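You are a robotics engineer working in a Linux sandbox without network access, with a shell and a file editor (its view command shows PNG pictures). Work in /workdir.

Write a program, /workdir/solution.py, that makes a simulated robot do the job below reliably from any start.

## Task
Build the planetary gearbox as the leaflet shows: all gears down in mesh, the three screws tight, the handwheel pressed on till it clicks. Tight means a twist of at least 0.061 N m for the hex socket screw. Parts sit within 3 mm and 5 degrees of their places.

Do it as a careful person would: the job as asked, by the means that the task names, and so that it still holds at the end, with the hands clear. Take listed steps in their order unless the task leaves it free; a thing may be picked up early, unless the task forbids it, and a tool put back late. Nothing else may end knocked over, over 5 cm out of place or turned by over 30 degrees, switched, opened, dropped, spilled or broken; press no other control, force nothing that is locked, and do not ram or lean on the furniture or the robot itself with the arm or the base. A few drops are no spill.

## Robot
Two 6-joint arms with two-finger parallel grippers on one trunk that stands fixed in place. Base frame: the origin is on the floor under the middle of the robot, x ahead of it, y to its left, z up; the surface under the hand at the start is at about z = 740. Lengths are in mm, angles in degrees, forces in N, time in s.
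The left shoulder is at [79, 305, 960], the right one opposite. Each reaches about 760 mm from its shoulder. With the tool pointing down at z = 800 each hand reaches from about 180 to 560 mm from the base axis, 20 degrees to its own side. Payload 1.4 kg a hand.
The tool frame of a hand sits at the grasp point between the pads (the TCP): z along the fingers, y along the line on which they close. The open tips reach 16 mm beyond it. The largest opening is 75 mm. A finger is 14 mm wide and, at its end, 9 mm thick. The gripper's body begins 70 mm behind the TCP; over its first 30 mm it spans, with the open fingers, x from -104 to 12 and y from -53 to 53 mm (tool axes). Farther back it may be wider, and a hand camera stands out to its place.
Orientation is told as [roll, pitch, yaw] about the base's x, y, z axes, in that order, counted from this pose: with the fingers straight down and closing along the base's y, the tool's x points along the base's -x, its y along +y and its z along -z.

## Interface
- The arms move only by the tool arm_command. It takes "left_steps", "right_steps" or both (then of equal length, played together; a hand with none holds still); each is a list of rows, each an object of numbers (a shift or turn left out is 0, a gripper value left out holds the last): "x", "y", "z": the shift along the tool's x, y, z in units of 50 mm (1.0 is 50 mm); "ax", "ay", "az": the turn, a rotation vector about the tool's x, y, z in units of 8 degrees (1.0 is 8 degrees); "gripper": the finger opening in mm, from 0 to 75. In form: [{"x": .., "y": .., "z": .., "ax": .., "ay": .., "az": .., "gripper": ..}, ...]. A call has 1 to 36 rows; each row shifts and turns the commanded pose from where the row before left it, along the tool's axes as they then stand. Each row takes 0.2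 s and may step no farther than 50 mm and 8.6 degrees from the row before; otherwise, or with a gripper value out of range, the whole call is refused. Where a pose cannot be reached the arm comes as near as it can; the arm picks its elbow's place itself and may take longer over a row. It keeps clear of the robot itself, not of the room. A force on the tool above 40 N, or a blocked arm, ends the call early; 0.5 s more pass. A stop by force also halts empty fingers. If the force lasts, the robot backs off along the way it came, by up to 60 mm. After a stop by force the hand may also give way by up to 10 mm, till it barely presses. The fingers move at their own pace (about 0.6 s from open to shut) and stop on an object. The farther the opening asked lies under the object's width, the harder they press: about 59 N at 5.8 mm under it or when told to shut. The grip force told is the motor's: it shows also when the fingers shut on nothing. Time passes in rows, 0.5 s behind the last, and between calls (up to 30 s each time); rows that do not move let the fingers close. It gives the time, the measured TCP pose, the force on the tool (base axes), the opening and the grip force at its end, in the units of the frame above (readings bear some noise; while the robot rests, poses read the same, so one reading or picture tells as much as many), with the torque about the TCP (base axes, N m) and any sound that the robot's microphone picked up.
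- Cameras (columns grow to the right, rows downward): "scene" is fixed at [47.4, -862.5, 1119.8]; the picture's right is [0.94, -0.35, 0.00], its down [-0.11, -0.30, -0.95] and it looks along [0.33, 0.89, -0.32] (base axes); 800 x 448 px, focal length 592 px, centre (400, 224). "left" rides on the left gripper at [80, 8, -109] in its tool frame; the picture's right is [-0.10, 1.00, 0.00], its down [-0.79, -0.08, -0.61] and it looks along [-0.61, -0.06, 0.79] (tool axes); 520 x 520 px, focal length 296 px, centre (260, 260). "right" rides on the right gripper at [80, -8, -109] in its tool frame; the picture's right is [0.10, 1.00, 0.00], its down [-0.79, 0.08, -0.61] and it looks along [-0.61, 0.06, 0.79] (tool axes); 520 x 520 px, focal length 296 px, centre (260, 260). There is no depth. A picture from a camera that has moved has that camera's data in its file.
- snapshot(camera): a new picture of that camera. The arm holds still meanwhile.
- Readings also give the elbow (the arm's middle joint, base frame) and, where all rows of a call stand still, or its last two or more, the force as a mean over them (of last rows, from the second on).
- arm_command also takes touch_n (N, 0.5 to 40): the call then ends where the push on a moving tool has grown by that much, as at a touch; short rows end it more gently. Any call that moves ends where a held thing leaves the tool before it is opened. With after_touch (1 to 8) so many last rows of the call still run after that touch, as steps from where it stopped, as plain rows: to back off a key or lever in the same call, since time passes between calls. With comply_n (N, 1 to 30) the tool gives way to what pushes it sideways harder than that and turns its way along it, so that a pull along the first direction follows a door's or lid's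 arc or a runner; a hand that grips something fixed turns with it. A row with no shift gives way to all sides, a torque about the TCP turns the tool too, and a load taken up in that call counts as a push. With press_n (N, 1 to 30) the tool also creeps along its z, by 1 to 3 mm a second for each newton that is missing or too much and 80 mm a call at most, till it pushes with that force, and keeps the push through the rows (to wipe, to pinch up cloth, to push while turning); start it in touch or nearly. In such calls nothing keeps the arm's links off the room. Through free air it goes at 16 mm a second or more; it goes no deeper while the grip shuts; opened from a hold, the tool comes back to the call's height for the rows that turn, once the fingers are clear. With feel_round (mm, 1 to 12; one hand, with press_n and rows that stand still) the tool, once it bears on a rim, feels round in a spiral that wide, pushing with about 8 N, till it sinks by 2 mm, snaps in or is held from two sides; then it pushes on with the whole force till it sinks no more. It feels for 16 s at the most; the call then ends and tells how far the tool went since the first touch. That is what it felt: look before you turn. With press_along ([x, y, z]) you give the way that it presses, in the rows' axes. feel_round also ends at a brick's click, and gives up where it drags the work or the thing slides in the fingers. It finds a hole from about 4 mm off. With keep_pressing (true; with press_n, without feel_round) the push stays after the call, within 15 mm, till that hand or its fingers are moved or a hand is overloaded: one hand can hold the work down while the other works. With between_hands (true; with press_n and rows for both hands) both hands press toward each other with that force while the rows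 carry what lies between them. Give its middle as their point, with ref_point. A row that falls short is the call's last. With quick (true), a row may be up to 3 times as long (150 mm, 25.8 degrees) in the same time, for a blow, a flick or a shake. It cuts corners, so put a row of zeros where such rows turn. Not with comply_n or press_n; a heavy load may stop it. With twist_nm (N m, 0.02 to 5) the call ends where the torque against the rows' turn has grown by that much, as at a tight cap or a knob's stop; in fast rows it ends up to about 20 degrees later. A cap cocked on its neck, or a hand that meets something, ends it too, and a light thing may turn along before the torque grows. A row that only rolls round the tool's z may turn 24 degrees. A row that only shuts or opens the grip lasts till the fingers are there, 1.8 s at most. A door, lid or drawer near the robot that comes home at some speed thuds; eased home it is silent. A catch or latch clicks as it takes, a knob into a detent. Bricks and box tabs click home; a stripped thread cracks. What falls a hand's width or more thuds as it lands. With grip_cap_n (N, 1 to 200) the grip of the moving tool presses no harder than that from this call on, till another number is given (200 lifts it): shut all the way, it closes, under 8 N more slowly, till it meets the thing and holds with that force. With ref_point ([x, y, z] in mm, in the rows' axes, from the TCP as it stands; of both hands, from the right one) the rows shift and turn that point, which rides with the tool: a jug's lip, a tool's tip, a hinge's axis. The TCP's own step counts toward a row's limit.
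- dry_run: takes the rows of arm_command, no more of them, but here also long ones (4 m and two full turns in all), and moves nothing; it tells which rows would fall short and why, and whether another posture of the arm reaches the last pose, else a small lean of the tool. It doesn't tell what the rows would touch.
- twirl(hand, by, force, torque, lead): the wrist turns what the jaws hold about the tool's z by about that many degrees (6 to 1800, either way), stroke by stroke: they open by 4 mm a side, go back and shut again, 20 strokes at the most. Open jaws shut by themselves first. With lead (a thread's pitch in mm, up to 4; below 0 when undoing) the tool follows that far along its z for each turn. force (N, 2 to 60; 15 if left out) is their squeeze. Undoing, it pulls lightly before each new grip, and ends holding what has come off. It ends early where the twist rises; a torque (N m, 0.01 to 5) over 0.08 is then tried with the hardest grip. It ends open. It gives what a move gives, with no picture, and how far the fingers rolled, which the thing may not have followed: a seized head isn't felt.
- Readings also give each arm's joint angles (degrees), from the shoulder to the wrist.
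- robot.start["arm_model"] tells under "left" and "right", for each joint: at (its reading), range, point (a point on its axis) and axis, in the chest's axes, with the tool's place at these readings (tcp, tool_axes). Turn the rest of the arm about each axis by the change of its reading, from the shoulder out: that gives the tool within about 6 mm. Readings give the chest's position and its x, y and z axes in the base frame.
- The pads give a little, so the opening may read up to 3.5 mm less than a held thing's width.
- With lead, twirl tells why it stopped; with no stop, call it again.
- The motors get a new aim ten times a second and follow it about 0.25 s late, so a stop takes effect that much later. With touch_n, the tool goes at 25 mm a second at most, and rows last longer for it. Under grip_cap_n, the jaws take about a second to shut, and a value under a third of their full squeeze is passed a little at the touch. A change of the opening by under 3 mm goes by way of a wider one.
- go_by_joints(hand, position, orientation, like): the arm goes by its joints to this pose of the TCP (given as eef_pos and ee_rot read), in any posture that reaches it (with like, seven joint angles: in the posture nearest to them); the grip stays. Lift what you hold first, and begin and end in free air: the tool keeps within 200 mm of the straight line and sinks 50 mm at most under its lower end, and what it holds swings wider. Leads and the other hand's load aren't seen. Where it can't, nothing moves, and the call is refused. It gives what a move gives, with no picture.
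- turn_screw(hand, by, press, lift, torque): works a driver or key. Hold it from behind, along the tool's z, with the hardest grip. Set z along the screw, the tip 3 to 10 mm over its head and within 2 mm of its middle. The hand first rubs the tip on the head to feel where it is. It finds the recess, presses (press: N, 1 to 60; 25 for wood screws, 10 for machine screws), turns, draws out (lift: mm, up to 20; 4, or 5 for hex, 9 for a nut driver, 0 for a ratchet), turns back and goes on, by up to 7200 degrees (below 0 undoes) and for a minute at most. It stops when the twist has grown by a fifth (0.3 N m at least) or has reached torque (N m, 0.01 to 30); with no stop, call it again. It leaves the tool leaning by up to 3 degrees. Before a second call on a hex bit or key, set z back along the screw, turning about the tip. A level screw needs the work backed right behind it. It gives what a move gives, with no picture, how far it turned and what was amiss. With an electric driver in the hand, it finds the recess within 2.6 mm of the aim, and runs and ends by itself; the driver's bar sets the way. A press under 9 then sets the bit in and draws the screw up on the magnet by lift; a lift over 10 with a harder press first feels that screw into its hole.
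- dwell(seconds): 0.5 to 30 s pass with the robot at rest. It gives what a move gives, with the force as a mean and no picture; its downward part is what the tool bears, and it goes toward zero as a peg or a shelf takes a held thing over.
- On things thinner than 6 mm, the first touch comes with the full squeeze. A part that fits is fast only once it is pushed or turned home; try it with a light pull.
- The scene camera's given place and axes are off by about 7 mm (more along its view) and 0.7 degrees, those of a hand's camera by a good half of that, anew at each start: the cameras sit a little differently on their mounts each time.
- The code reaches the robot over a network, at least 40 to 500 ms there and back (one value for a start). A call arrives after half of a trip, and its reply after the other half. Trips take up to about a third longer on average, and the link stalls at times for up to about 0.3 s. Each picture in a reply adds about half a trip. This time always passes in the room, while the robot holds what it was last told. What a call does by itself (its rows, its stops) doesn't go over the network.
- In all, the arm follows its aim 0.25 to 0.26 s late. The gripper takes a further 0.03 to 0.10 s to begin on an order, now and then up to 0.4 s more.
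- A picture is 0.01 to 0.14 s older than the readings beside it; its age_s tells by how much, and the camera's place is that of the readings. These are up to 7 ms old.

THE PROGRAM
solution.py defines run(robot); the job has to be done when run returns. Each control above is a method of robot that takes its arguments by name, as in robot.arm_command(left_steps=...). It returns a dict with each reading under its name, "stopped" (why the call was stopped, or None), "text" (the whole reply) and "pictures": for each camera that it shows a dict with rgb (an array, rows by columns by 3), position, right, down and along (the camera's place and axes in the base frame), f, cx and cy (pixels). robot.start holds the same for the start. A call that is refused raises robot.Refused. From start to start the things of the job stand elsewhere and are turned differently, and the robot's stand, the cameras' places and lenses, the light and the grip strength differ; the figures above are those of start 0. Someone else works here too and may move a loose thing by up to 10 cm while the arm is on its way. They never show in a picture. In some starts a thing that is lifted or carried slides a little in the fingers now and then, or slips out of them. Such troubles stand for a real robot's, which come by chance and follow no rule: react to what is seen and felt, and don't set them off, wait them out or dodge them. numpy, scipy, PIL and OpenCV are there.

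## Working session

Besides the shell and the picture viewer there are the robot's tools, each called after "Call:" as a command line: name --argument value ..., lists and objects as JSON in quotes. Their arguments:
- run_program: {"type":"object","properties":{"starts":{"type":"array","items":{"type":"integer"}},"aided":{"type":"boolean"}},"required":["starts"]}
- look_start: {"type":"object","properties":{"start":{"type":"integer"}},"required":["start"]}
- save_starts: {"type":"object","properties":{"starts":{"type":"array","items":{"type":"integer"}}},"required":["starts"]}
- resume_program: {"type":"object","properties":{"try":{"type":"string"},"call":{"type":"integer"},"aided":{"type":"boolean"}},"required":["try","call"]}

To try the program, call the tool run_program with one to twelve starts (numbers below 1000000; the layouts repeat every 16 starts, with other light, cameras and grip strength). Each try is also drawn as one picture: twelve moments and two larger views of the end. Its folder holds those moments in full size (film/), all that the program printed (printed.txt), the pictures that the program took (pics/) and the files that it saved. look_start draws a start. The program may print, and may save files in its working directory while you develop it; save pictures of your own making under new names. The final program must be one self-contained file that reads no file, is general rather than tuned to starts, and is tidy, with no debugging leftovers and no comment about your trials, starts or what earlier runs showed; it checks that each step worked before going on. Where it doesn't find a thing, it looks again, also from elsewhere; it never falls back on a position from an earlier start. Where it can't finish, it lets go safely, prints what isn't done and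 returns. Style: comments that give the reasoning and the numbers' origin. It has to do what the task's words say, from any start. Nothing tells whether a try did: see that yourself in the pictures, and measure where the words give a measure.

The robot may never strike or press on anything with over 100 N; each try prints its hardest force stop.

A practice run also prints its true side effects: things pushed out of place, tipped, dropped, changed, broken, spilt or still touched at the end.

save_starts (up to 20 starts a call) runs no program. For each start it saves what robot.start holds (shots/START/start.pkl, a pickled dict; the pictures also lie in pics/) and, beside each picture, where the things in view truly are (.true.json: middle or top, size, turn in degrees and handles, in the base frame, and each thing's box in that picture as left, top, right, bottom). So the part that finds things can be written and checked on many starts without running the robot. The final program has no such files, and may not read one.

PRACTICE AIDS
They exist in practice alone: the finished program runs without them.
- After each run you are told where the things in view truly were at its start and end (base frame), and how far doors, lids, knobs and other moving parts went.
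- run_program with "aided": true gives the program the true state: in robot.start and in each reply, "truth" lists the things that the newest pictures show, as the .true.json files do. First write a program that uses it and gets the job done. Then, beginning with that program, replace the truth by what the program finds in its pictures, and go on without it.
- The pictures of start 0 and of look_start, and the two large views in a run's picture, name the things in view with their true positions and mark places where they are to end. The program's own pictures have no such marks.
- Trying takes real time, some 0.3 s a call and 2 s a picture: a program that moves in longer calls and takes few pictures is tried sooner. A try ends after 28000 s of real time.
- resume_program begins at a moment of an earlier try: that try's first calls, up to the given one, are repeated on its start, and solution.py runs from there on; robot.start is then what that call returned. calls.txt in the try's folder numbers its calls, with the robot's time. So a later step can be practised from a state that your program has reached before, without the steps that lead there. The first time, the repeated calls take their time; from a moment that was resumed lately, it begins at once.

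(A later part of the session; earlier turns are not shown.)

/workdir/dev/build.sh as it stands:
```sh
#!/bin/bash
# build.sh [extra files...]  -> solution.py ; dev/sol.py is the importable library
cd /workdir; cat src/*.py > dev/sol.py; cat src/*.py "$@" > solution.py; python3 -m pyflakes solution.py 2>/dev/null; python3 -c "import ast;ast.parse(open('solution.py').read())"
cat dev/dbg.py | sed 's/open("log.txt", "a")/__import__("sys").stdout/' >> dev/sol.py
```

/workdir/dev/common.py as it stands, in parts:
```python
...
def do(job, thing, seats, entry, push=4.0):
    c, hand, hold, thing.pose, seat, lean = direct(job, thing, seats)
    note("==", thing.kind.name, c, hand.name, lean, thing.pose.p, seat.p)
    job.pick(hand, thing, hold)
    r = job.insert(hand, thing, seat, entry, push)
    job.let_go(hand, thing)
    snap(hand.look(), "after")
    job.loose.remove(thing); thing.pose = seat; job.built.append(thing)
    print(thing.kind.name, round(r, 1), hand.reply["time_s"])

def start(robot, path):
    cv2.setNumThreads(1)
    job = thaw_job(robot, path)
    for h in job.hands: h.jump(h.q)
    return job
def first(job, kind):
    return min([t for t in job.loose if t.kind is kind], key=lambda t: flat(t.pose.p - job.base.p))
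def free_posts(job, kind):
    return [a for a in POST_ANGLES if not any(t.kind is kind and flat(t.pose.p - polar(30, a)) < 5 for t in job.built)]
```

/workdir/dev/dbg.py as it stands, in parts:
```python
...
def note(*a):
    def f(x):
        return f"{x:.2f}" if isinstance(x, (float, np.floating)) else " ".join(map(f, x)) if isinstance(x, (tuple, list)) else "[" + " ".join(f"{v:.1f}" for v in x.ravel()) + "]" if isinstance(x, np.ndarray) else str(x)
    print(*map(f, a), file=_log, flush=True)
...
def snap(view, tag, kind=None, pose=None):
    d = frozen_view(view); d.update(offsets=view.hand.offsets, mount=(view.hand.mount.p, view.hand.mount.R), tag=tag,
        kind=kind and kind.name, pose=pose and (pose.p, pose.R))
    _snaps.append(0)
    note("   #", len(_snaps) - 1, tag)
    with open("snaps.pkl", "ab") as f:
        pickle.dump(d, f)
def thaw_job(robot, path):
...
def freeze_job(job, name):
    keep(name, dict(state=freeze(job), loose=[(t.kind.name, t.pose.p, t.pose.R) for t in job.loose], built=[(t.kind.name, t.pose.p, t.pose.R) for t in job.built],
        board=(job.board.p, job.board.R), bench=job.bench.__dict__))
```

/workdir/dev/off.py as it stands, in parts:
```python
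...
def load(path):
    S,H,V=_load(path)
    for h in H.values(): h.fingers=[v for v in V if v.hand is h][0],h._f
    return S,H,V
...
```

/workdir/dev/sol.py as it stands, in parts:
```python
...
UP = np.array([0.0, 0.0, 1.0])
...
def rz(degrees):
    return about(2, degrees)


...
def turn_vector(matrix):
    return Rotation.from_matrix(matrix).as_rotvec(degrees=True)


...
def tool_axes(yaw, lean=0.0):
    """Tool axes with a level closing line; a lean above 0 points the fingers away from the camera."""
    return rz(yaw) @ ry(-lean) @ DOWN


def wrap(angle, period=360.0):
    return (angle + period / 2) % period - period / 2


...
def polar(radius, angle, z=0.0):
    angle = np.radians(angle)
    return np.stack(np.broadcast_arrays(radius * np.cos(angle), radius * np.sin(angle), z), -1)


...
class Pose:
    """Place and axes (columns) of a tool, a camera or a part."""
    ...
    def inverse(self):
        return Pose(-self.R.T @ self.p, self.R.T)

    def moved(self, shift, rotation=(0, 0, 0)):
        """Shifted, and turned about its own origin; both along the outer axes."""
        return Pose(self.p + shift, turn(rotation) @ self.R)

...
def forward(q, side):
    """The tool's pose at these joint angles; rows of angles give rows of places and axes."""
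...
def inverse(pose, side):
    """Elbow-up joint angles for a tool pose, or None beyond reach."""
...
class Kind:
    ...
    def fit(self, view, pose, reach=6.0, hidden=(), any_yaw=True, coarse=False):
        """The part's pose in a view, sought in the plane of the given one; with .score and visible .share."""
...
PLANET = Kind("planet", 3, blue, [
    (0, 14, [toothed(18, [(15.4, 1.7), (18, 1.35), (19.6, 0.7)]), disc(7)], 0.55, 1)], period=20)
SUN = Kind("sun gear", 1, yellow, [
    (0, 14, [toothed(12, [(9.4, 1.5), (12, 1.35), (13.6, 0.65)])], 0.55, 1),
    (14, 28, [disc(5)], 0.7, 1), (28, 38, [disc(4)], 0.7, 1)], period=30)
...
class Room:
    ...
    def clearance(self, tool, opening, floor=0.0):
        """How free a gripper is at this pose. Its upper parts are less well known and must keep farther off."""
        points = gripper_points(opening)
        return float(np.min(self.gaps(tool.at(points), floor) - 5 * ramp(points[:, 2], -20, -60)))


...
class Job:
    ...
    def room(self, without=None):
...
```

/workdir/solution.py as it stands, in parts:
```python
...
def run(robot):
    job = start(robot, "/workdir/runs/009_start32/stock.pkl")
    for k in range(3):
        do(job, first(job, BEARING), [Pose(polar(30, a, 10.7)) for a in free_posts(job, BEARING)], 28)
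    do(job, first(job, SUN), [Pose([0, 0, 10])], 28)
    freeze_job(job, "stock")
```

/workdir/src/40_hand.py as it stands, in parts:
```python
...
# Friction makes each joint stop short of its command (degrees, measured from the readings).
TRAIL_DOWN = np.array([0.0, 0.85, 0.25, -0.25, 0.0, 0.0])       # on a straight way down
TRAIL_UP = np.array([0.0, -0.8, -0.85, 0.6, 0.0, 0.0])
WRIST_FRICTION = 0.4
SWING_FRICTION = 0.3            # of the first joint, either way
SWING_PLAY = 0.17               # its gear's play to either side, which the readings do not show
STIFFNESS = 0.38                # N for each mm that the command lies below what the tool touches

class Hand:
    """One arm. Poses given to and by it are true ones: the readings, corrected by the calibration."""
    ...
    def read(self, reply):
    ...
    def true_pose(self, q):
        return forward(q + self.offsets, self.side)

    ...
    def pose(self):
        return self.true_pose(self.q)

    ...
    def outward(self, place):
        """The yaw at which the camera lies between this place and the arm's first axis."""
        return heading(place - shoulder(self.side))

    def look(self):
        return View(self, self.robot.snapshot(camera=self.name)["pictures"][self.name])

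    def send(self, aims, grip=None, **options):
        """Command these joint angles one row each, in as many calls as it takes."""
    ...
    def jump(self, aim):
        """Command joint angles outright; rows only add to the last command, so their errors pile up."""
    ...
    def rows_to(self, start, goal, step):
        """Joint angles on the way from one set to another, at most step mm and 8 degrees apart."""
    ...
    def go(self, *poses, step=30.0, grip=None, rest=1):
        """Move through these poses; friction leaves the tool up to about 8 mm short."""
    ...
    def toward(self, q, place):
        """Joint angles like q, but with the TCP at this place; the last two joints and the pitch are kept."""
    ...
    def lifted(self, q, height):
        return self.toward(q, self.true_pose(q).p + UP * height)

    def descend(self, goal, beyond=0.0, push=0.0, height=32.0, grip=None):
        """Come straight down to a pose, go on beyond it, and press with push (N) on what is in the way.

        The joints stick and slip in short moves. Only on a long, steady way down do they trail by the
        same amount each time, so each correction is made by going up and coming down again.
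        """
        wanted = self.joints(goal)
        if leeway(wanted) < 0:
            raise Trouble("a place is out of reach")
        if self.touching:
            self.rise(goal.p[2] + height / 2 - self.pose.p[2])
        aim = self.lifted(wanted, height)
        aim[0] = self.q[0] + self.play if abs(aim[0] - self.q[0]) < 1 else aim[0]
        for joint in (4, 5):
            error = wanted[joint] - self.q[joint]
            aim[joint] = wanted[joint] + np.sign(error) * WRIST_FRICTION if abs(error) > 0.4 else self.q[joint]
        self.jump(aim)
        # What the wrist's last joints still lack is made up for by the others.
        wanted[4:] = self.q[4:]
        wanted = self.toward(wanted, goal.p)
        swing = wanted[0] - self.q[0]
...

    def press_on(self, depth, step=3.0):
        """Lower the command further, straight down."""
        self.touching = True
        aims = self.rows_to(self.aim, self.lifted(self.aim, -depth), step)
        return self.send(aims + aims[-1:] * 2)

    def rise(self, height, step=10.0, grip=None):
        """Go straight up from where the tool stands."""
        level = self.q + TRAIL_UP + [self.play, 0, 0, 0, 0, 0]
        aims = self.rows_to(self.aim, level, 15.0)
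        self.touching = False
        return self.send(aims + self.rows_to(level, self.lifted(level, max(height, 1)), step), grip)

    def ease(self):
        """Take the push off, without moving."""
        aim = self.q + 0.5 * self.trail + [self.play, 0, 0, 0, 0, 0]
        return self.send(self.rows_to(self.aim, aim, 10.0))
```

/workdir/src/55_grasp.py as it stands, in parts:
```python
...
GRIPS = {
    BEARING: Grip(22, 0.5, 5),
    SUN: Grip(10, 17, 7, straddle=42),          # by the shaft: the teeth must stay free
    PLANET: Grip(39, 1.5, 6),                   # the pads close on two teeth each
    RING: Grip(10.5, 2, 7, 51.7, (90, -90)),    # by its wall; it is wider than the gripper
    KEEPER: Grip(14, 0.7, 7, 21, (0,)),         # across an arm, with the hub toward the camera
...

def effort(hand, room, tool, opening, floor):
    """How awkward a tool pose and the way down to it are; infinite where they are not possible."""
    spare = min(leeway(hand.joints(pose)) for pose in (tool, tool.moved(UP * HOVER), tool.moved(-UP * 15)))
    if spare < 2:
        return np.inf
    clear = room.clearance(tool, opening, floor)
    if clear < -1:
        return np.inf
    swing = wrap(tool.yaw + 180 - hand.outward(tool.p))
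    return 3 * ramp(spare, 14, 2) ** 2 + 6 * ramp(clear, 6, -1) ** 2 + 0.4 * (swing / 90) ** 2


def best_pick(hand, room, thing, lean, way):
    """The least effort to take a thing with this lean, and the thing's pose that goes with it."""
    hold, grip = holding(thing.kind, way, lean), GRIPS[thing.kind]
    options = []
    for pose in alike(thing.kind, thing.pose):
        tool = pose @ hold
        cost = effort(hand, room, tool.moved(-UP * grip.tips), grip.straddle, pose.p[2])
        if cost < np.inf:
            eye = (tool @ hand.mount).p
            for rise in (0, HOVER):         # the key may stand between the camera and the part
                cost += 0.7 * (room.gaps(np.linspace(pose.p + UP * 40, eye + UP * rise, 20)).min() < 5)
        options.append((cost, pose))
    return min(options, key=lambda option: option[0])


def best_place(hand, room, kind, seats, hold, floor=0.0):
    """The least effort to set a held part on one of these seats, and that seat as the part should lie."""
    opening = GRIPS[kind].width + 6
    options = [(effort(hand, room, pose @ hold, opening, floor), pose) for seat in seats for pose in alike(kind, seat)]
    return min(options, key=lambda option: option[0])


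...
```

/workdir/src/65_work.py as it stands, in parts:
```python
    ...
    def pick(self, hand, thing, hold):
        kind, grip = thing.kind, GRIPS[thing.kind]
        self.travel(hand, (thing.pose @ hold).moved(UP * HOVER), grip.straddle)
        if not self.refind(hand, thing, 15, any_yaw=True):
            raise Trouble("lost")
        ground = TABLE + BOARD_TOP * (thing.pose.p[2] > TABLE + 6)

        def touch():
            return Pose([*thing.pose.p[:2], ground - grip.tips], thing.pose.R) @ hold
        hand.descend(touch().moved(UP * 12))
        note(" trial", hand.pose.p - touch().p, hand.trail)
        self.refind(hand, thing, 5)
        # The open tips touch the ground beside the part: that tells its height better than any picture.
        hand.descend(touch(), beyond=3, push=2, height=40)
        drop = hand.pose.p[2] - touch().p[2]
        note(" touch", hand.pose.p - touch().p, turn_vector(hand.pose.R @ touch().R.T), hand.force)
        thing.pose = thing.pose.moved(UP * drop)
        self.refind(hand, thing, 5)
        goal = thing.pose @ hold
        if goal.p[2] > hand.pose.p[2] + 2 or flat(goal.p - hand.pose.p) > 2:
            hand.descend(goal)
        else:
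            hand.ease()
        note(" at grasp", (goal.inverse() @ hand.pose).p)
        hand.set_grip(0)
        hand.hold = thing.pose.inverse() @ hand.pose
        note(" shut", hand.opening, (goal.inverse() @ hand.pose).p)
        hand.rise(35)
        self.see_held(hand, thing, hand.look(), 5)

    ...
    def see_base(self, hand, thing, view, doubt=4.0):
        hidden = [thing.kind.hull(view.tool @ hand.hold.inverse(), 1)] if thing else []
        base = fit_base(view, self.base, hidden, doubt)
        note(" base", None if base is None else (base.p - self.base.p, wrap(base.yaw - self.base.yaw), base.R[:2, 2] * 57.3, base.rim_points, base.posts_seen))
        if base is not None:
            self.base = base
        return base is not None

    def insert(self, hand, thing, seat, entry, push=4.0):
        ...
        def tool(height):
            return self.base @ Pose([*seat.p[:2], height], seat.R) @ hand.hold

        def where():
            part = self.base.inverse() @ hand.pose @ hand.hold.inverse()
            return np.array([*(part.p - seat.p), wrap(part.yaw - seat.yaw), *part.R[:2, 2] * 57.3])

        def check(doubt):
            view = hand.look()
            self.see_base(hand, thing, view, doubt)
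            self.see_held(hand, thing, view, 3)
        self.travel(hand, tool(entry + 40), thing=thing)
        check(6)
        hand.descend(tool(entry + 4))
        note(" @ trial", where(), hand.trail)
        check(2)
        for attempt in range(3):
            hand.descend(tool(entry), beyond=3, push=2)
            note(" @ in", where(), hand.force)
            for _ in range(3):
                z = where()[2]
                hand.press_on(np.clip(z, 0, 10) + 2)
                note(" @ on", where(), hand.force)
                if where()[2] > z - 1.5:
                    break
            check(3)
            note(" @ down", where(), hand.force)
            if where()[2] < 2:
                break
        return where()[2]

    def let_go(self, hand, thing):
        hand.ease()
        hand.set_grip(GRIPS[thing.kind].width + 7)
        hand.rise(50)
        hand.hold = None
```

```bash
cd /workdir; python3 - <<'E'
s=open('src/40_hand.py').read()
a=s.index('        aim = self.lifted(wanted, height)\n'); b=s.index('    def press_on')
s=s[:a]+'''        aim = self.lifted(wanted, height) - [SWING_BACK, 0, 0, 0, 0, 0]
        for joint in (4, 5):
            error = wanted[joint] - self.q[joint]
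            aim[joint] = wanted[joint] + np.sign(error) * WRIST_FRICTION if abs(error) > 0.4 else self.q[joint]
        self.jump(aim)
        # What the wrist's last joints still lack is made up for by the others.
        wanted[4:] = self.q[4:]
        wanted = self.toward(wanted, goal.p)
        bottom = -beyond - push / STIFFNESS
        heights = np.linspace(height, bottom, 1 + int(np.ceil((height - bottom) / step)))[1:]
        aims = [self.lifted(wanted, z) + self.trail for z in heights]
        self.send(aims + aims[-1:] * 2, grip)
        self.touching = push > 0
        if not self.touching:
            self.trail = (self.aim - self.q) * [1, 1, 1, 1, 0, 0]

'''+s[b:]
s=s.replace("height=32.0, grip=None):","height=32.0, grip=None, step=4.0):")
s=s.replace("TRAIL_DOWN = np.array([0.0, 0.85, 0.25, -0.25, 0.0, 0.0])","TRAIL_DOWN = np.array([0.35, 0.65, 0.35, -0.35, 0.0, 0.0])")
s=s.replace("SWING_FRICTION = 0.3            # of the first joint, either way\nSWING_PLAY = 0.17               # its gear's play","SWING_BACK = 1.0                # the first joint comes from this far aside, so that it always trails the same way\nSWING_PLAY = 0.17               # its gear's play")
s=s.replace("aim = self.q + 0.5 * self.trail + [self.play, 0, 0, 0, 0, 0]","aim = self.q + 0.5 * self.trail")
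open('src/40_hand.py','w').write(s)
E
cat > dev/r3.py <<'E'
def run(robot):
    t = time.time()
    h, l = Hand(robot, "right"), Hand(robot, "left")
    l.go(Pose([270, 380, 950], tool_axes(0)))
    for P in (Pose([300, -90, 800], tool_axes(35)), Pose([400, 0, 800], tool_axes(60))):
      h.go(P.moved(UP * 130)); R = rz(-h.outward(P.p))
      for step in (2, 4, 7, 11):
        E = []; T = []
        for k in range(6):
            h.trail = TRAIL_DOWN
            G = P.moved(np.append(np.random.randn(2), 0))
            h.descend(G, step=step); E.append(R @ (h.pose.p - G.p)); T.append(h.trail)
        print(step, np.mean(E, 0), np.std(E, 0), np.mean(T, 0)[:4], np.std(T, 0)[:4])
    print(time.time() - t)
E
dev/build.sh dev/dbg.py dev/r3.py
```

```text
(no output)
```

Call:
run_program --starts '[32,48]'

```text
start 32: the program crashed; ended at 95 s after 50 calls; force stops 0; side effects: none; picture: runs/016_start32/film.png
truly, at the start (base frame, mm): gearbox base middle [278.0, -87.0, 754.0], turned -42.0 degrees; ball bearing middle [435.0, -194.0, 761.0], turned -90.0 degrees; planet gear middle [556.0, 236.0, 747.0], turned 148.0 degrees; ball bearing middle [412.0, -239.0, 755.0], turned -126.0 degrees; planet gear middle [356.0, 292.0, 747.0], turned -170.0 degrees; ball bearing middle [410.0, -290.0, 755.0], turned -114.0 degrees; planet gear middle [422.0, -78.0, 747.0], turned 123.0 degrees; sun gear middle [510.0, -401.0, 759.0], turned 83.0 degrees; ring gear middle [319.0, 171.0, 747.0], turned -108.0 degrees; three-armed keeper middle [482.0, 54.0, 744.0], turned -51.0 degrees; hex socket screw middle [454.0, -136.0, 747.0], turned 66.0 degrees; hex socket screw middle [467.0, 129.0, 747.0], turned -154.0 degrees; hex socket screw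 middle [326.0, -407.0, 747.0], turned 27.0 degrees; handwheel middle [310.0, -266.0, 748.0], turned 153.0 degrees; tee handle hex key middle [420.0, -341.0, 813.0], turned 0.0 degrees; planetary gearbox leaflet middle [667.0, -130.0, 873.0], turned -88.0 degrees
truly, at the end (base frame, mm): gearbox base middle [278.0, -87.0, 754.0], turned -42.0 degrees; ball bearing middle [435.0, -194.0, 761.0], turned -90.0 degrees; planet gear middle [556.0, 236.0, 747.0], turned 148.0 degrees; ball bearing middle [412.0, -239.0, 755.0], turned -126.0 degrees; planet gear middle [356.0, 292.0, 747.0], turned -170.0 degrees; ball bearing middle [410.0, -290.0, 755.0], turned -114.0 degrees; planet gear middle [422.0, -78.0, 747.0], turned 123.0 degrees; sun gear middle [510.0, -401.0, 759.0], turned 83.0 degrees; ring gear middle [319.0, 171.0, 747.0], turned -108.0 degrees; three-armed keeper middle [482.0, 54.0, 744.0], turned -51.0 degrees; hex socket screw middle [467.0, 129.0, 747.0], turned -154.0 degrees; hex socket screw middle [326.0, -407.0, 747.0], turned 27.0 degrees; handwheel middle [310.0, -266.0, 748.0], turned 153.0 degrees; model plinth middle [371.0, 462.0, 749.0], turned -90.0 degrees; tee handle hex key middle [420.0, -341.0, 813.0], turned 0.0 degrees; planetary gearbox leaflet middle [667.0, -130.0, 873.0], turned -88.0 degrees
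2 [ 0.1   0.05 -0.38] [0.43 0.3  0.58] [ 0.38  0.67  0.24 -0.16] [0.05 0.09 0.1  0.19]
4 [ 0.89  0.24 -0.45] [0.37 0.47 0.27] [ 0.33  0.45  0.56 -0.35] [0.09 0.11 0.17 0.13]
7 [ 0.83 -0.27  0.6 ] [0.66 0.32 0.34] [ 0.43  0.68  0.5  -0.41] [0.06 0.17 0.26 0.16]
11 [-0.29 -0.11 -0.17] [0.74 0.65 1.  ] [ 0.39  0.74  0.17 -0.19] [0.13 0.29 0.28 0.19]
Traceback (most recent call last):
  File "solution.py", line 1458, in run
    h.go(P.moved(UP * 130)); R = rz(-h.outward(P.p))
    ~~~~^^^^^^^^^^^^^^^^^^^
  File "solution.py", line 861, in go
    raise Trouble("a place is out of reach")
<run_path>.Trouble: a place is out of reach

start 48: the program crashed; ended at 91 s after 50 calls; force stops 0; side effects: none; picture: runs/016_start48/film.png
truly, at the start (base frame, mm): gearbox base middle [278.0, -87.0, 754.0], turned -42.0 degrees; ball bearing middle [435.0, -194.0, 761.0], turned -90.0 degrees; planet gear middle [556.0, 236.0, 747.0], turned 148.0 degrees; ball bearing middle [412.0, -238.0, 755.0], turned -125.0 degrees; planet gear middle [356.0, 292.0, 747.0], turned -169.0 degrees; ball bearing middle [411.0, -290.0, 755.0], turned -114.0 degrees; planet gear middle [423.0, -78.0, 747.0], turned 123.0 degrees; sun gear middle [510.0, -401.0, 759.0], turned 83.0 degrees; ring gear middle [318.0, 171.0, 747.0], turned -108.0 degrees; three-armed keeper middle [482.0, 54.0, 744.0], turned -51.0 degrees; hex socket screw middle [454.0, -136.0, 747.0], turned 66.0 degrees; hex socket screw middle [467.0, 129.0, 747.0], turned -154.0 degrees; hex socket screw middle [326.0, -407.0, 747.0], turned 27.0 degrees; handwheel middle [310.0, -266.0, 748.0], turned 153.0 degrees; tee handle hex key middle [420.0, -341.0, 813.0], turned 0.0 degrees; model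 plinth middle [371.0, 462.0, 749.0], turned -90.0 degrees
truly, at the end (base frame, mm): gearbox base middle [278.0, -87.0, 754.0], turned -42.0 degrees; ball bearing middle [435.0, -194.0, 761.0], turned -90.0 degrees; ball bearing middle [412.0, -238.0, 755.0], turned -125.0 degrees; planet gear middle [356.0, 292.0, 747.0], turned -169.0 degrees; ball bearing middle [411.0, -290.0, 755.0], turned -114.0 degrees; planet gear middle [423.0, -78.0, 747.0], turned 123.0 degrees; sun gear middle [510.0, -401.0, 759.0], turned 83.0 degrees; ring gear middle [318.0, 171.0, 747.0], turned -108.0 degrees; three-armed keeper middle [482.0, 54.0, 744.0], turned -51.0 degrees; hex socket screw middle [454.0, -136.0, 747.0], turned 66.0 degrees; hex socket screw middle [467.0, 129.0, 747.0], turned -154.0 degrees; hex socket screw middle [326.0, -407.0, 747.0], turned 27.0 degrees; handwheel middle [310.0, -266.0, 748.0], turned 153.0 degrees; model plinth middle [371.0, 462.0, 749.0], turned -90.0 degrees; tee handle hex key middle [420.0, -341.0, 813.0], turned 0.0 degrees; planetary gearbox leaflet middle [667.0, -130.0, 873.0], turned -88.0 degrees
2 [0.54 0.28 0.42] [0.43 0.27 0.27] [ 0.33  0.64  0.5  -0.45] [0.04 0.11 0.16 0.13]
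4 [ 0.58 -0.13  0.17] [0.29 0.19 0.14] [ 0.39  0.63  0.44 -0.35] [0.03 0.08 0.1  0.05]
7 [ 0.04 -0.62  0.05] [0.56 0.3  0.21] [ 0.48  0.71  0.27 -0.26] [0.04 0.05 0.13 0.1 ]
11 [ 0.7  -0.31  0.12] [0.64 0.5  0.36] [ 0.44  0.57  0.52 -0.4 ] [0.1  0.11 0.21 0.16]
Traceback (most recent call last):
  File "solution.py", line 1458, in run
    h.go(P.moved(UP * 130)); R = rz(-h.outward(P.p))
    ~~~~^^^^^^^^^^^^^^^^^^^
  File "solution.py", line 861, in go
    raise Trouble("a place is out of reach")
<run_path>.Trouble: a place is out of reach
```

```bash
cd /workdir; grep -n -E "^(11[0-9]|12[0-2]) " runs/015_start32/calls.txt; cat >> dev/dbg.py <<'E'

def torques(h):
    q = h.q; P = forward(q, h.side); Q = forward(q + 0.01 * np.eye(6), h.side)
    J = np.column_stack([(Q.p - P.p) / 1000 / np.radians(0.01), [turn_vector(R @ P.R.T) / 0.01 for R in Q.R]])
    return J @ np.concatenate([h.force, h.reply[h.name + "_moment"]])
class Counted:
    def __init__(s, robot, n): s.r, s.n = robot, n
    def __getattr__(s, k):
        f = getattr(s.r, k)
        if k in ("start", "Refused"): return f
        def g(**a):
            s.n += 1
            return f(**a)
        return g
E
python3 - <<'E'
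s=open('/workdir/dev/common.py').read()
s=s.replace('''def start(robot, path):
    cv2.setNumThreads(1)
    job = thaw_job(robot, path)''','''def start(robot, path, n):
    cv2.setNumThreads(1)
    job = thaw_job(Counted(robot, n), path)''')
s=s.replace('''    print(thing.kind.name, round(r, 1), hand.reply["time_s"])''','''    print(thing.kind.name, round(r, 1), hand.reply["time_s"], "call", job.robot.n); freeze_job(job, f"stock{job.robot.n}")''')
open('/workdir/dev/common.py','w').write(s)
E
cat > dev/r3.py <<'E'
def run(robot):
    h, l = Hand(robot, "right"), Hand(robot, "left")
    l.go(Pose([270, 380, 950], tool_axes(0)))
    P = Pose([260, -330, 756], tool_axes(60)); h.go(P.moved(UP * 130), grip=30); h.go(P.moved(UP * 50))
    h.descend(P, beyond=10, push=5)
    L, T = [], []
    a0 = h.aim.copy()
    for k in range(14):
        h.send([a0 + np.random.randn(6) * [.7, .5, .5, 1.5, 1.5, 1.5]] * 3)
        L.append(h.aim - h.q - [h.play, 0, 0, 0, 0, 0]); T.append(torques(h))
    L, T = np.radians(L), np.array(T)
    for j in range(6):
        c = np.polyfit(L[:, j], T[:, j], 1); print(j, c, np.std(T[:, j] - np.polyval(c, L[:, j])))
    h.rise(80)
E
dev/build.sh dev/dbg.py dev/r3.py
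```

```text
110:110 174.4 s arm_command
111:111 176.1 s arm_command
112:112 176.2 s snapshot
113:113 177.5 s arm_command
114:114 179.9 s arm_command
115:115 181.1 s arm_command
116:116 181.2 s snapshot
117:117 182.4 s go_by_joints
118:118 185.5 s arm_command
119:119 185.7 s snapshot
120:120 186.9 s go_by_joints
121:121 190.8 s arm_command
122:122 192.9 s arm_command
```

Call:
run_program --starts '[32]'

```text
start 32: the program ran to its end; ended at 34 s after 20 calls; force stops 0; side effects: none; picture: runs/017_start32/film.png
truly, at the start (base frame, mm): gearbox base middle [278.0, -87.0, 754.0], turned -42.0 degrees; ball bearing middle [435.0, -194.0, 761.0], turned -90.0 degrees; planet gear middle [556.0, 236.0, 747.0], turned 148.0 degrees; ball bearing middle [412.0, -239.0, 755.0], turned -126.0 degrees; planet gear middle [356.0, 292.0, 747.0], turned -170.0 degrees; ball bearing middle [410.0, -290.0, 755.0], turned -114.0 degrees; planet gear middle [422.0, -78.0, 747.0], turned 123.0 degrees; sun gear middle [510.0, -401.0, 759.0], turned 83.0 degrees; ring gear middle [319.0, 171.0, 747.0], turned -108.0 degrees; three-armed keeper middle [482.0, 54.0, 744.0], turned -51.0 degrees; hex socket screw middle [454.0, -136.0, 747.0], turned 66.0 degrees; hex socket screw middle [467.0, 129.0, 747.0], turned -154.0 degrees; hex socket screw middle [326.0, -407.0, 747.0], turned 27.0 degrees; handwheel middle [310.0, -266.0, 748.0], turned 153.0 degrees; tee handle hex key middle [420.0, -341.0, 813.0], turned 0.0 degrees; planetary gearbox leaflet middle [667.0, -130.0, 873.0], turned -88.0 degrees
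truly, at the end (base frame, mm): gearbox base middle [278.0, -87.0, 754.0], turned -42.0 degrees; ball bearing middle [435.0, -194.0, 761.0], turned -90.0 degrees; planet gear middle [556.0, 236.0, 747.0], turned 148.0 degrees; ball bearing middle [412.0, -239.0, 755.0], turned -126.0 degrees; planet gear middle [356.0, 292.0, 747.0], turned -170.0 degrees; ball bearing middle [410.0, -290.0, 755.0], turned -114.0 degrees; planet gear middle [422.0, -78.0, 747.0], turned 123.0 degrees; sun gear middle [510.0, -401.0, 759.0], turned 83.0 degrees; ring gear middle [319.0, 171.0, 747.0], turned -108.0 degrees; three-armed keeper middle [482.0, 54.0, 744.0], turned -51.0 degrees; hex socket screw middle [467.0, 129.0, 747.0], turned -154.0 degrees; hex socket screw middle [326.0, -407.0, 747.0], turned 27.0 degrees; handwheel middle [310.0, -266.0, 748.0], turned 153.0 degrees; tee handle hex key middle [420.0, -341.0, 813.0], turned 0.0 degrees; model plinth middle [371.0, 462.0, 749.0], turned -90.0 degrees; shoulder rib middle [287.0, 709.0, 776.0], turned -90.0 degrees
0 [-36.75   0.75] 0.27945147040101365
1 [-30.11  -3.58] 0.3499414874726166
2 [-25.12  -1.73] 0.3765222272093353
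3 [-3.58  0.63] 0.16349867105803612
4 [-11.01   0.03] 0.16670451642302075
5 [-4.97  0.08] 0.036200101375219264
```

```bash
cd /workdir; grep -B1 -A2 " 252.5 s" runs/015_start32/calls.txt; python3 - <<'E'
import pickle
S=pickle.load(open('runs/015_start32/stock.pkl','rb')); S0=pickle.load(open('runs/009_start32/stock.pkl','rb'))
S['built']=S['built'][:3]; S['loose']+= [l for l in S0['loose'] if l[0]=='sun gear']
pickle.dump(S,open('runs/015_start32/stock3.pkl','wb')); print(S['base'])
s=open('src/40_hand.py').read()
s=s.replace('''STIFFNESS = 0.38                # N for each mm that the command lies below what the tool touches''','''STIFFNESS = np.array([40.0, 40.0, 40.0, 10.0, 10.0, 10.0])      # N m per radian, from pressing on the bench''')
a=s.index('        bottom = -beyond - push / STIFFNESS'); b=s.index('    def rise')
s=s[:a]+'''        heights = np.linspace(height, -beyond, 1 + int(np.ceil((height + beyond) / 3.5)))[1:]
        aims = [self.lifted(wanted, z) + self.trail for z in heights]
        aims += [aims[-1] + self.thrust(wanted, push * share) for share in (0.3, 0.6, 1.0) if push]
        self.send(aims + aims[-1:], grip)
        self.touching = push > 0
        if not self.touching:
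            self.trail = self.trail + 0.6 * (self.aim - self.q - self.trail) * [1, 1, 1, 1, 0, 0]

    def thrust(self, q, force):
        """How far the command must lie beyond these joint angles to push straight down with this force."""
        levers = (self.true_pose(q).p[2] - self.true_pose(q + 0.01 * np.eye(6)).p[:, 2]) / np.radians(0.01) / 1000
        return np.degrees(force * levers / STIFFNESS)

    def press(self, depth, force):
        """Go on straight down by this depth from where the tool stands, and push there."""
        wanted = self.lifted(self.q, -depth)
        aims = self.rows_to(self.aim, wanted + self.trail + self.thrust(wanted, force), 4.0)
        self.touching = True
        return self.send(aims + aims[-1:])

'''+s[b:]
s=s.replace(", grip=None, step=4.0):",", grip=None):")
open('src/40_hand.py','w').write(s)
s=open('src/65_work.py').read()
a=s.index('        for attempt in range(3):'); b=s.index('        return where()[2]')
s=s[:a]+'''        for attempt in range(5):
            hand.descend(tool(entry), beyond=2.5, push=2)
            note(" @ in", where(), hand.force)
            if where()[2] + seat.p[2] < entry - 2.5:
                hand.press(where()[2], push)
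                note(" @ on", where(), hand.force)
            check(3)
            note(" @ down", where(), hand.force)
            if where()[2] < 2:
                break
'''+s[b:]
s=s.replace("beyond=3, push=2, height=40)","beyond=4, push=1.5, height=40)")
open('src/65_work.py','w').write(s)
s=open('src/55_grasp.py').read()
s=s.replace('''def effort(hand, room, tool, opening, floor):''','''def effort(hand, room, tool, openings, floor):''').replace("clear = room.clearance(tool, opening, floor)","clear = min(room.clearance(tool, opening, floor) for opening in openings)")
s=s.replace("grip.straddle, pose.p[2])","(grip.width, grip.straddle), pose.p[2])").replace("opening = GRIPS[kind].width + 6\n","openings = GRIPS[kind].width, GRIPS[kind].width + 7\n").replace("pose @ hold, opening, floor)","pose @ hold, openings, floor)")
open('src/55_grasp.py','w').write(s)
s=open('dev/common.py').read()
s+='''
def planet_seats(job):
    sun = [t for t in job.built if t.kind is SUN][0]
    return [Pose(polar(30, a, 10.7), rz(10 - sun.pose.yaw * 2 / 3)) for a in free_posts(job, PLANET)]
'''
s=s.replace("    job.let_go(hand, thing)\n","    seat = Pose(seat.p, rz((job.base.inverse() @ hand.pose @ hand.hold.inverse()).yaw))\n    job.let_go(hand, thing)\n")
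s=s.replace('snap(hand.look(), "after")','view = hand.look(); job.see_base(hand, None, view); p = thing.kind.fit(view, job.base @ seat, 4); snap(view, "after", thing.kind, p); p = job.base.inverse() @ p; note(" after", p.p - seat.p, wrap(p.yaw - seat.yaw, thing.kind.period or 1))')
open('dev/common.py','w').write(s)
E
cat > dev/r2.py <<'E'
def run(robot):
    job = start(robot, "/workdir/runs/015_start32/stock3.pkl", 158)
    do(job, first(job, SUN), [Pose([0, 0, 10])], 21)
    for k in range(3):
        do(job, first(job, PLANET), planet_seats(job), 24.5)
E
dev/build.sh dev/dbg.py dev/common.py dev/r2.py
```

```text
161 250.4 s arm_command
162 252.5 s arm_command
163 252.7 s snapshot
164 254.0 s arm_commandTraceback (most recent call last):
  File "<stdin>", line 4, in <module>
KeyError: 'base'
```

```bash
cd /workdir; python3 - <<'E'
s=open('src/40_hand.py').read()
s=s.replace('''STIFFNESS = 0.38                # N for each mm that the command lies below what the tool touches''','''STIFFNESS = np.array([40.0, 40.0, 40.0, 10.0, 10.0, 10.0])      # N m per radian, from pressing on the bench''')
a=s.index('        bottom = -beyond - push / STIFFNESS'); b=s.index('    def rise')
s=s[:a]+'''        heights = np.linspace(height, -beyond, 1 + int(np.ceil((height + beyond) / 3.5)))[1:]
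        aims = [self.lifted(wanted, z) + self.trail for z in heights]
        aims += [aims[-1] + self.thrust(wanted, push * share) for share in (0.3, 0.6, 1.0) if push]
        self.send(aims + aims[-1:], grip)
        self.touching = push > 0
        if not self.touching:
            self.trail = self.trail + 0.6 * (self.aim - self.q - self.trail) * [1, 1, 1, 1, 0, 0]

    def thrust(self, q, force):
        """How far the command must lie beyond these joint angles to push straight down with this force."""
        levers = (self.true_pose(q).p[2] - self.true_pose(q + 0.01 * np.eye(6)).p[:, 2]) / np.radians(0.01) / 1000
        return np.degrees(force * levers / STIFFNESS)

    def press(self, depth, force):
        """Go on straight down by this depth from where the tool stands, and push there."""
        wanted = self.lifted(self.q, -depth)
        aims = self.rows_to(self.aim, wanted + self.trail + self.thrust(wanted, force), 4.0)
        self.touching = True
        return self.send(aims + aims[-1:])

'''+s[b:]
s=s.replace(", grip=None, step=4.0):",", grip=None):")
open('src/40_hand.py','w').write(s)
s=open('src/65_work.py').read()
a=s.index('        for attempt in range(3):'); b=s.index('        return where()[2]')
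s=s[:a]+'''        for attempt in range(5):
            hand.descend(tool(entry), beyond=2.5, push=2)
            note(" @ in", where(), hand.force)
            if where()[2] + seat.p[2] < entry - 2.5:
                hand.press(where()[2], push)
                note(" @ on", where(), hand.force)
            check(3)
            note(" @ down", where(), hand.force)
            if where()[2] < 2:
                break
'''+s[b:]
s=s.replace("beyond=3, push=2, height=40)","beyond=4, push=1.5, height=40)")
open('src/65_work.py','w').write(s)
s=open('src/55_grasp.py').read()
s=s.replace('''def effort(hand, room, tool, opening, floor):''','''def effort(hand, room, tool, openings, floor):''').replace("clear = room.clearance(tool, opening, floor)","clear = min(room.clearance(tool, opening, floor) for opening in openings)")
s=s.replace("grip.straddle, pose.p[2])","(grip.width, grip.straddle), pose.p[2])").replace("opening = GRIPS[kind].width + 6\n","openings = GRIPS[kind].width, GRIPS[kind].width + 7\n").replace("pose @ hold, opening, floor)","pose @ hold, openings, floor)")
open('src/55_grasp.py','w').write(s)
s=open('dev/common.py').read()
print(s[-900:])
E
sed -i 's/stock3.pkl", 158/stock3.pkl", 163/' dev/r2.py
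```

```text
:
    c, hand, hold, thing.pose, seat, lean = direct(job, thing, seats)
    note("==", thing.kind.name, c, hand.name, lean, thing.pose.p, seat.p)
    job.pick(hand, thing, hold)
    r = job.insert(hand, thing, seat, entry, push)
    job.let_go(hand, thing)
    snap(hand.look(), "after")
    job.loose.remove(thing); thing.pose = seat; job.built.append(thing)
    print(thing.kind.name, round(r, 1), hand.reply["time_s"], "call", job.robot.n); freeze_job(job, f"stock{job.robot.n}")

def start(robot, path, n):
    cv2.setNumThreads(1)
    job = thaw_job(Counted(robot, n), path)
    for h in job.hands: h.jump(h.q)
    return job
def first(job, kind):
    return min([t for t in job.loose if t.kind is kind], key=lambda t: flat(t.pose.p - job.base.p))
def free_posts(job, kind):
    return [a for a in POST_ANGLES if not any(t.kind is kind and flat(t.pose.p - polar(30, a)) < 5 for t in job.built)]
```

```bash
cd /workdir; python3 - <<'E'
s=open('dev/common.py').read()
s+='''
def planet_seats(job):
    sun = [t for t in job.built if t.kind is SUN][0]
    return [Pose(polar(30, a, 10.7), rz(10 - sun.pose.yaw * 2 / 3)) for a in free_posts(job, PLANET)]
'''
s=s.replace("    job.let_go(hand, thing)\n","    seat = Pose(seat.p, rz((job.base.inverse() @ hand.pose @ hand.hold.inverse()).yaw))\n    job.let_go(hand, thing)\n")
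s=s.replace('snap(hand.look(), "after")','view = hand.look(); job.see_base(hand, None, view); p = thing.kind.fit(view, job.base @ seat, 4); snap(view, "after", thing.kind, p); p = job.base.inverse() @ p; note(" after", p.p - seat.p, wrap(p.yaw - seat.yaw, thing.kind.period or 1))')
open('dev/common.py','w').write(s)
E
cat > dev/r2.py <<'E'
def run(robot):
    job = start(robot, "/workdir/runs/015_start32/stock3.pkl", 163)
    do(job, first(job, SUN), [Pose([0, 0, 10])], 21)
    for k in range(3):
        do(job, first(job, PLANET), planet_seats(job), 24.5)
E
dev/build.sh dev/dbg.py dev/common.py dev/r2.py
```

```text
(no output)
```

Call:
resume_program --try "015_start32" --call 163

```text
start 32: the program ran to its end; ended at 548 s after 180 calls; force stops 0; side effects: none; picture: runs/018_start32/film.png
truly, at the start (base frame, mm): gearbox base middle [278.0, -87.0, 754.0], turned -42.0 degrees; ball bearing middle [435.0, -194.0, 761.0], turned -90.0 degrees; planet gear middle [556.0, 236.0, 747.0], turned 148.0 degrees; ball bearing middle [412.0, -239.0, 755.0], turned -126.0 degrees; planet gear middle [356.0, 292.0, 747.0], turned -170.0 degrees; ball bearing middle [410.0, -290.0, 755.0], turned -114.0 degrees; planet gear middle [422.0, -78.0, 747.0], turned 123.0 degrees; sun gear middle [510.0, -401.0, 759.0], turned 83.0 degrees; ring gear middle [319.0, 171.0, 747.0], turned -108.0 degrees; three-armed keeper middle [482.0, 54.0, 744.0], turned -51.0 degrees; hex socket screw middle [454.0, -136.0, 747.0], turned 66.0 degrees; hex socket screw middle [467.0, 129.0, 747.0], turned -154.0 degrees; hex socket screw middle [326.0, -407.0, 747.0], turned 27.0 degrees; handwheel middle [310.0, -266.0, 748.0], turned 153.0 degrees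; tee handle hex key middle [420.0, -341.0, 813.0], turned 0.0 degrees; planetary gearbox leaflet middle [667.0, -130.0, 873.0], turned -88.0 degrees
truly, at the end (base frame, mm): gearbox base middle [278.0, -88.0, 754.0], turned -42.0 degrees; ball bearing middle [298.0, -65.0, 754.0], turned -57.0 degrees; planet gear middle [299.0, -66.0, 758.0], turned -48.0 degrees; ball bearing middle [257.0, -51.0, 753.0], turned 23.0 degrees; planet gear middle [290.0, -116.0, 761.0], turned 158.0 degrees; ball bearing middle [262.0, -119.0, 753.0], turned -67.0 degrees; planet gear middle [247.0, -83.0, 757.0], turned 82.0 degrees; sun gear middle [278.0, -88.0, 770.0], turned 116.0 degrees; ring gear middle [319.0, 171.0, 747.0], turned -108.0 degrees; three-armed keeper middle [482.0, 54.0, 744.0], turned -51.0 degrees; hex socket screw middle [454.0, -136.0, 747.0], turned 66.0 degrees; hex socket screw middle [467.0, 129.0, 747.0], turned -154.0 degrees; hex socket screw middle [326.0, -407.0, 747.0], turned 27.0 degrees; handwheel middle [310.0, -266.0, 748.0], turned 153.0 degrees; tee handle hex key middle [420.0, -341.0, 813.0], turned 0.0 degrees; planetary gearbox leaflet middle [667.0, -130.0, 873.0], turned -88.0 degrees
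sun gear 0.3 309.2 call 200
planet 4.7 384.5 call 247
planet 5.9 475.5 call 299
planet 13.2 548.1 call 343
```

```bash
cd /workdir; grep -v '#' runs/018*/log.txt | cut -c1-130
```

```text
== sun gear 1.63 right 0 [482.6 -412.0 740.0] [0.0 0.0 10.0]
 refind sun gear [2.4 -2.1 0.0] 14.30 0.89 1.00
 trial [0.9 -0.3 12.8] [0.4 0.7 0.4 -0.4 0.0 0.0]
 refind sun gear [-0.8 -0.5 0.0] -0.44 0.86 1.00
 touch [0.6 -0.4 -1.7] [-0.0 -0.1 0.1] [-1.0 -0.1 5.0]
 refind sun gear [0.4 0.5 0.0] -0.20 0.87 1.00
 at grasp [-0.4 -1.2 0.1]
 shut 8.70 [-0.3 -1.1 0.2]
 held [0.1 0.1 32.8] [-0.2 -1.0 0.0] 0.91 0.81 0.56 8.70
 base [1.6 -0.4 1.6] -0.13 [0.2 -0.1] 90 1
 held [0.0 -0.0 32.8] [-0.0 -0.2 0.0] -1.06 0.79 0.56 8.70
 @ trial [0.0 0.7 16.0 -0.1 0.1 -0.1] [0.3 0.7 0.5 -0.6 0.0 0.0]
 base [-0.6 -0.3 -0.3] -0.09 [0.4 -0.2] 85 1
 held [0.0 0.2 32.8] [-0.0 0.2 -0.0] 1.12 0.80 0.56 8.70
 @ in [1.2 -0.2 9.3 -0.1 -0.3 0.0] [-0.3 -1.0 7.8]
 base [-0.0 -0.2 -0.9] 0.03 [0.4 -0.1] 85 1
 held [0.1 0.1 32.8] [0.1 -0.1 0.0] -0.09 0.81 0.56 8.70
 @ down [1.2 -0.2 10.2 -0.2 -0.4 0.0] [-0.3 -1.0 7.8]
 @ in [-2.7 -0.3 1.5 -0.0 0.2 0.2] [-0.2 -1.8 0.7]
 @ on [-2.4 -0.1 0.4 -0.1 0.1 0.2] [0.9 1.7 10.4]
 base [-0.5 0.4 0.0] -0.09 [0.4 -0.2] 89 1
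 held [-0.1 0.0 32.8] [-0.2 -0.1 0.0] 0.12 0.81 0.56 8.70
 @ down [-2.1 -0.8 0.3 0.1 0.2 0.2] [0.9 1.7 10.4]
 base [0.6 -0.5 1.2] 0.35 [0.3 -0.0] 88 2
 after [-1.2 -0.0 -0.0] -0.48
== planet 1.81 right 0 [408.6 -88.9 740.0] [-15.0 26.0 10.7]
 refind planet [0.5 1.0 0.0] 0.77 0.90 1.00
 trial [0.7 0.2 12.6] [0.4 0.7 0.4 -0.3 0.0 0.0]
 refind planet [-0.0 0.2 0.0] -0.37 0.86 1.00
 touch [-0.2 0.3 -0.5] [-0.0 0.1 0.3] [1.4 0.2 6.4]
 refind planet [-0.5 -0.0 0.0] 0.00 0.85 1.00
 at grasp [0.1 0.4 0.2]
 shut 37.40 [-0.7 0.4 0.0]
 held [0.2 0.0 17.5] [-0.5 0.5 0.0] 0.22 0.80 0.92 37.40
 base [0.4 -0.4 -1.1] -0.68 [0.5 -0.0] 87 0
 held [0.0 -0.0 17.5] [-0.2 -0.0 -0.0] 0.16 0.84 0.92 37.40
 @ trial [-0.2 0.3 17.8 0.0 0.0 0.0] [0.3 0.7 0.3 -0.4 0.0 0.0]
 base [-0.4 0.1 0.6] 0.51 [0.4 -0.2] 70 1
 held [-0.0 0.0 17.5] [-0.1 0.1 0.0] -0.15 0.84 0.92 37.40
 @ in [-3.0 -0.1 5.6 0.2 0.6 0.3] [0.6 -0.3 1.4]
 @ on [-3.2 0.3 4.2 0.3 0.6 0.2] [1.0 -1.1 16.4]
 base [-0.5 -0.7 -1.2] -0.75 [0.3 -0.1] 51 0
 held [-0.2 0.1 17.5] [-0.1 0.0 0.0] 0.10 0.84 0.92 37.40
 @ down [-2.7 0.1 5.4 1.1 0.6 0.0] [1.0 -1.1 16.4]
 @ in [-4.4 -0.1 6.5 -0.0 0.8 0.0] [0.5 -0.5 2.8]
 @ on [-4.5 0.3 5.0 -0.0 0.8 -0.1] [0.6 -1.5 14.2]
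 base [-0.4 0.3 0.1] -0.11 [0.2 -0.1] 49 0
 held [-0.2 0.1 17.5] [-0.0 0.0 0.0] 0.12 0.84 0.92 37.40
 @ down [-4.4 -0.2 5.0 0.2 0.9 -0.2] [0.6 -1.5 14.2]
 @ in [1.0 0.4 13.2 -0.4 0.1 -0.3] [0.2 -0.3 6.9]
 base [0.2 0.4 0.5] 0.84 [0.3 -0.1] 53 0
 held [-0.1 -0.0 17.5] [0.1 -0.1 -0.0] -0.19 0.84 0.92 37.40
 @ down [0.8 0.5 12.7 -1.4 0.2 -0.2] [0.2 -0.3 6.9]
 @ in [0.3 0.4 12.5 -0.1 0.0 -0.4] [0.5 -0.9 7.4]
 base [0.0 -0.0 0.1] 1.22 [0.4 -0.2] 54 0
 held [-0.1 0.1 17.5] [0.0 0.1 0.0] 0.14 0.84 0.92 37.40
 @ down [0.8 0.8 12.3 -1.2 -0.0 -0.4] [0.5 -0.9 7.4]
 @ in [-3.4 0.1 5.6 -0.2 0.7 -0.2] [0.0 -2.0 2.5]
 @ on [-3.9 0.1 4.3 -0.2 0.7 -0.2] [-0.5 -2.9 13.7]
 base [0.1 -0.2 -0.3] -1.03 [0.3 -0.1] 48 0
 held [-0.2 0.1 17.5] [-0.1 0.0 0.0] 0.04 0.83 0.92 37.40
 @ down [-4.2 -0.1 4.7 0.9 0.7 -0.2] [-0.5 -2.9 13.7]
 base [0.5 0.8 1.1] 0.05 [0.5 0.0] 88 2
 after [-3.3 0.5 0.0] 2.90
== planet 2.14 left 0 [357.7 283.8 740.0] [-15.0 -26.0 10.7]
 refind planet [-0.3 0.4 0.0] 0.29 0.90 1.00
 trial [0.0 -0.2 12.5] [0.3 0.8 0.2 -0.2 0.0 0.0]
 refind planet [-0.7 0.6 0.0] -0.14 0.87 1.00
 touch [-1.0 1.4 -1.6] [0.0 0.1 0.5] [-1.4 0.0 7.7]
 refind planet [0.6 0.1 0.0] 0.28 0.87 1.00
 at grasp [-0.3 0.5 0.5]
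 shut 37.70 [-0.1 0.4 0.8]
 held [1.6 0.1 16.7] [1.5 0.5 0.0] -0.25 0.82 0.92 37.70
 base [0.9 -1.2 -0.7] -0.33 [0.2 0.2] 86 2
 held [1.8 0.0 16.7] [0.1 -0.1 -0.0] 0.37 0.83 0.92 37.70
 @ trial [-0.2 -1.2 19.2 -0.0 0.3 0.3] [0.4 0.9 0.2 -0.2 0.0 0.0]
 base [-0.0 0.1 -0.6] -0.05 [0.2 0.2] 78 2
 held [1.5 -0.0 16.7] [-0.3 -0.0 -0.0] 0.14 0.85 0.92 37.70
 @ in [1.8 1.1 5.9 0.3 -0.0 -0.6] [-0.3 1.3 3.5]
 @ on [1.9 1.4 4.5 0.3 -0.0 -0.5] [-1.0 1.9 11.1]
 base [-0.4 0.3 -1.6] -0.05 [0.2 -0.0] 82 2
 held [0.8 -0.3 16.7] [-0.7 -0.3 -0.0] -0.16 0.85 0.92 37.70
 @ down [1.7 0.2 6.2 0.1 0.1 -0.3] [-1.0 1.9 11.1]
 @ in [0.9 1.6 7.7 -0.1 0.2 -0.4] [1.0 -0.6 4.9]
 @ on [1.2 1.9 6.1 -0.2 0.2 -0.3] [-1.4 2.3 11.2]
 base [0.4 -0.0 0.0] -0.10 [0.3 -0.0] 85 2
 held [0.7 -0.3 16.7] [-0.1 -0.0 -0.0] 0.01 0.84 0.92 37.70
 @ down [0.9 2.1 6.1 -0.1 0.1 -0.3] [-1.4 2.3 11.2]
 @ in [0.0 2.2 7.4 -0.4 -0.2 -0.4] [1.0 -0.4 4.4]
 @ on [-0.1 2.4 6.2 -0.4 -0.2 -0.4] [1.8 -0.4 10.7]
 base [-0.3 -0.1 0.2] 0.08 [0.2 -0.0] 84 2
 held [0.7 -0.3 16.7] [0.0 0.0 0.0] -0.02 0.84 0.92 37.70
 @ down [0.2 2.2 6.1 -0.4 -0.1 -0.5] [1.8 -0.4 10.7]
 @ in [0.6 1.5 7.5 -0.3 0.1 -0.4] [0.6 -1.0 4.4]
 @ on [0.6 1.9 6.0 -0.3 0.0 -0.5] [-0.7 3.6 11.0]
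 base [0.2 -0.0 -0.0] -0.10 [0.2 0.0] 84 2
 held [0.7 -0.3 16.7] [-0.0 -0.0 -0.0] -0.02 0.84 0.92 37.70
 @ down [0.5 2.0 6.0 -0.3 -0.0 -0.5] [-0.7 3.6 11.0]
 @ in [1.9 0.9 7.3 -0.1 0.2 -0.4] [-0.3 1.0 3.7]
 @ on [1.9 1.2 5.7 -0.2 0.2 -0.5] [1.5 1.0 11.2]
 base [-0.0 -0.1 -0.1] 0.10 [0.2 -0.1] 84 2
 held [0.7 -0.3 16.7] [0.0 -0.0 -0.0] 0.33 0.84 0.92 37.70
 @ down [1.9 1.3 5.9 0.1 0.2 -0.4] [1.5 1.0 11.2]
 base [-0.8 -0.1 2.9] -0.06 [0.2 0.0] 105 3
 after [1.5 -3.7 0.0] 2.88
== planet 2.43 left 0 [553.9 220.3 740.0] [30.0 0.0 10.7]
 refind planet [2.3 -2.1 0.0] -0.15 0.90 1.00
 trial [0.9 -0.4 13.1] [0.3 0.5 0.8 -0.6 0.0 0.0]
 refind planet [-0.1 0.3 0.0] -0.05 0.86 1.00
 touch [-0.1 1.0 -1.1] [-0.0 -0.0 0.0] [2.2 0.5 6.0]
 refind planet [-0.1 0.1 0.0] 0.07 0.84 1.00
 at grasp [-0.8 0.4 1.0]
 shut 37.40 [-0.5 0.6 0.8]
 held [0.7 0.2 16.7] [0.2 0.8 -0.0] -0.65 0.79 0.92 37.40
 base [1.4 0.2 -0.8] 1.08 [-0.2 -0.4] 80 0
 held [0.4 -0.3 16.7] [-0.3 -0.5 -0.0] 0.31 0.73 0.91 37.40
 @ trial [-1.0 -0.3 18.6 0.1 0.1 0.1] [0.3 0.7 0.4 -0.4 0.0 0.0]
 base [-0.3 -0.1 -0.6] -0.23 [-0.1 -0.5] 70 0
 held [0.5 -0.1 16.7] [0.1 0.2 0.0] 0.08 0.75 0.92 37.40
 @ in [1.2 -1.0 12.3 -0.2 -0.1 0.1] [0.2 0.9 5.3]
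 base [-0.5 0.2 -0.6] 0.18 [0.0 -0.4] 69 0
 held [0.4 -0.0 16.7] [-0.1 0.1 -0.0] 0.46 0.77 0.92 37.40
 @ down [1.3 -1.7 13.0 0.1 -0.2 0.2] [0.2 0.9 5.3]
 @ in [1.3 -0.8 13.1 -0.0 -0.5 0.2] [0.3 0.6 6.5]
 base [0.2 -0.1 -0.1] 0.13 [-0.0 -0.5] 69 0
 held [0.4 -0.1 16.7] [0.0 -0.1 0.0] -0.42 0.78 0.92 37.40
 @ down [1.2 -0.6 13.1 -0.6 -0.4 0.1] [0.3 0.6 6.5]
 @ in [1.6 -0.3 12.8 0.2 -0.3 0.1] [-0.4 0.5 6.4]
 base [0.1 -0.2 0.1] 0.67 [-0.1 -0.4] 67 0
 held [0.4 -0.1 16.7] [0.0 0.0 0.0] 0.11 0.78 0.92 37.40
 @ down [1.7 -0.5 12.7 -0.3 -0.3 -0.0] [-0.4 0.5 6.4]
 @ in [1.7 0.3 12.8 -0.5 -0.3 0.1] [-1.0 2.3 4.2]
 base [-0.0 0.1 -0.0] 0.35 [-0.0 -0.5] 66 0
 held [0.4 -0.1 16.7] [0.0 -0.0 0.0] -0.03 0.78 0.92 37.40
 @ down [1.6 0.0 12.9 -0.9 -0.3 0.2] [-1.0 2.3 4.2]
 @ in [1.3 0.1 12.9 -0.2 -0.3 0.0] [-0.5 1.8 6.7]
 base [-0.2 0.1 -0.3] 0.84 [0.1 -0.5] 68 0
 held [0.4 -0.1 16.7] [-0.0 -0.0 0.0] -0.14 0.79 0.92 37.40
 @ down [1.3 -0.5 13.2 -1.2 -0.3 0.1] [-0.5 1.8 6.7]
 base [-0.2 -0.5 2.4] -3.00 [-0.2 -0.5] 74 2
 after [0.8 0.2 0.0] -4.81
```

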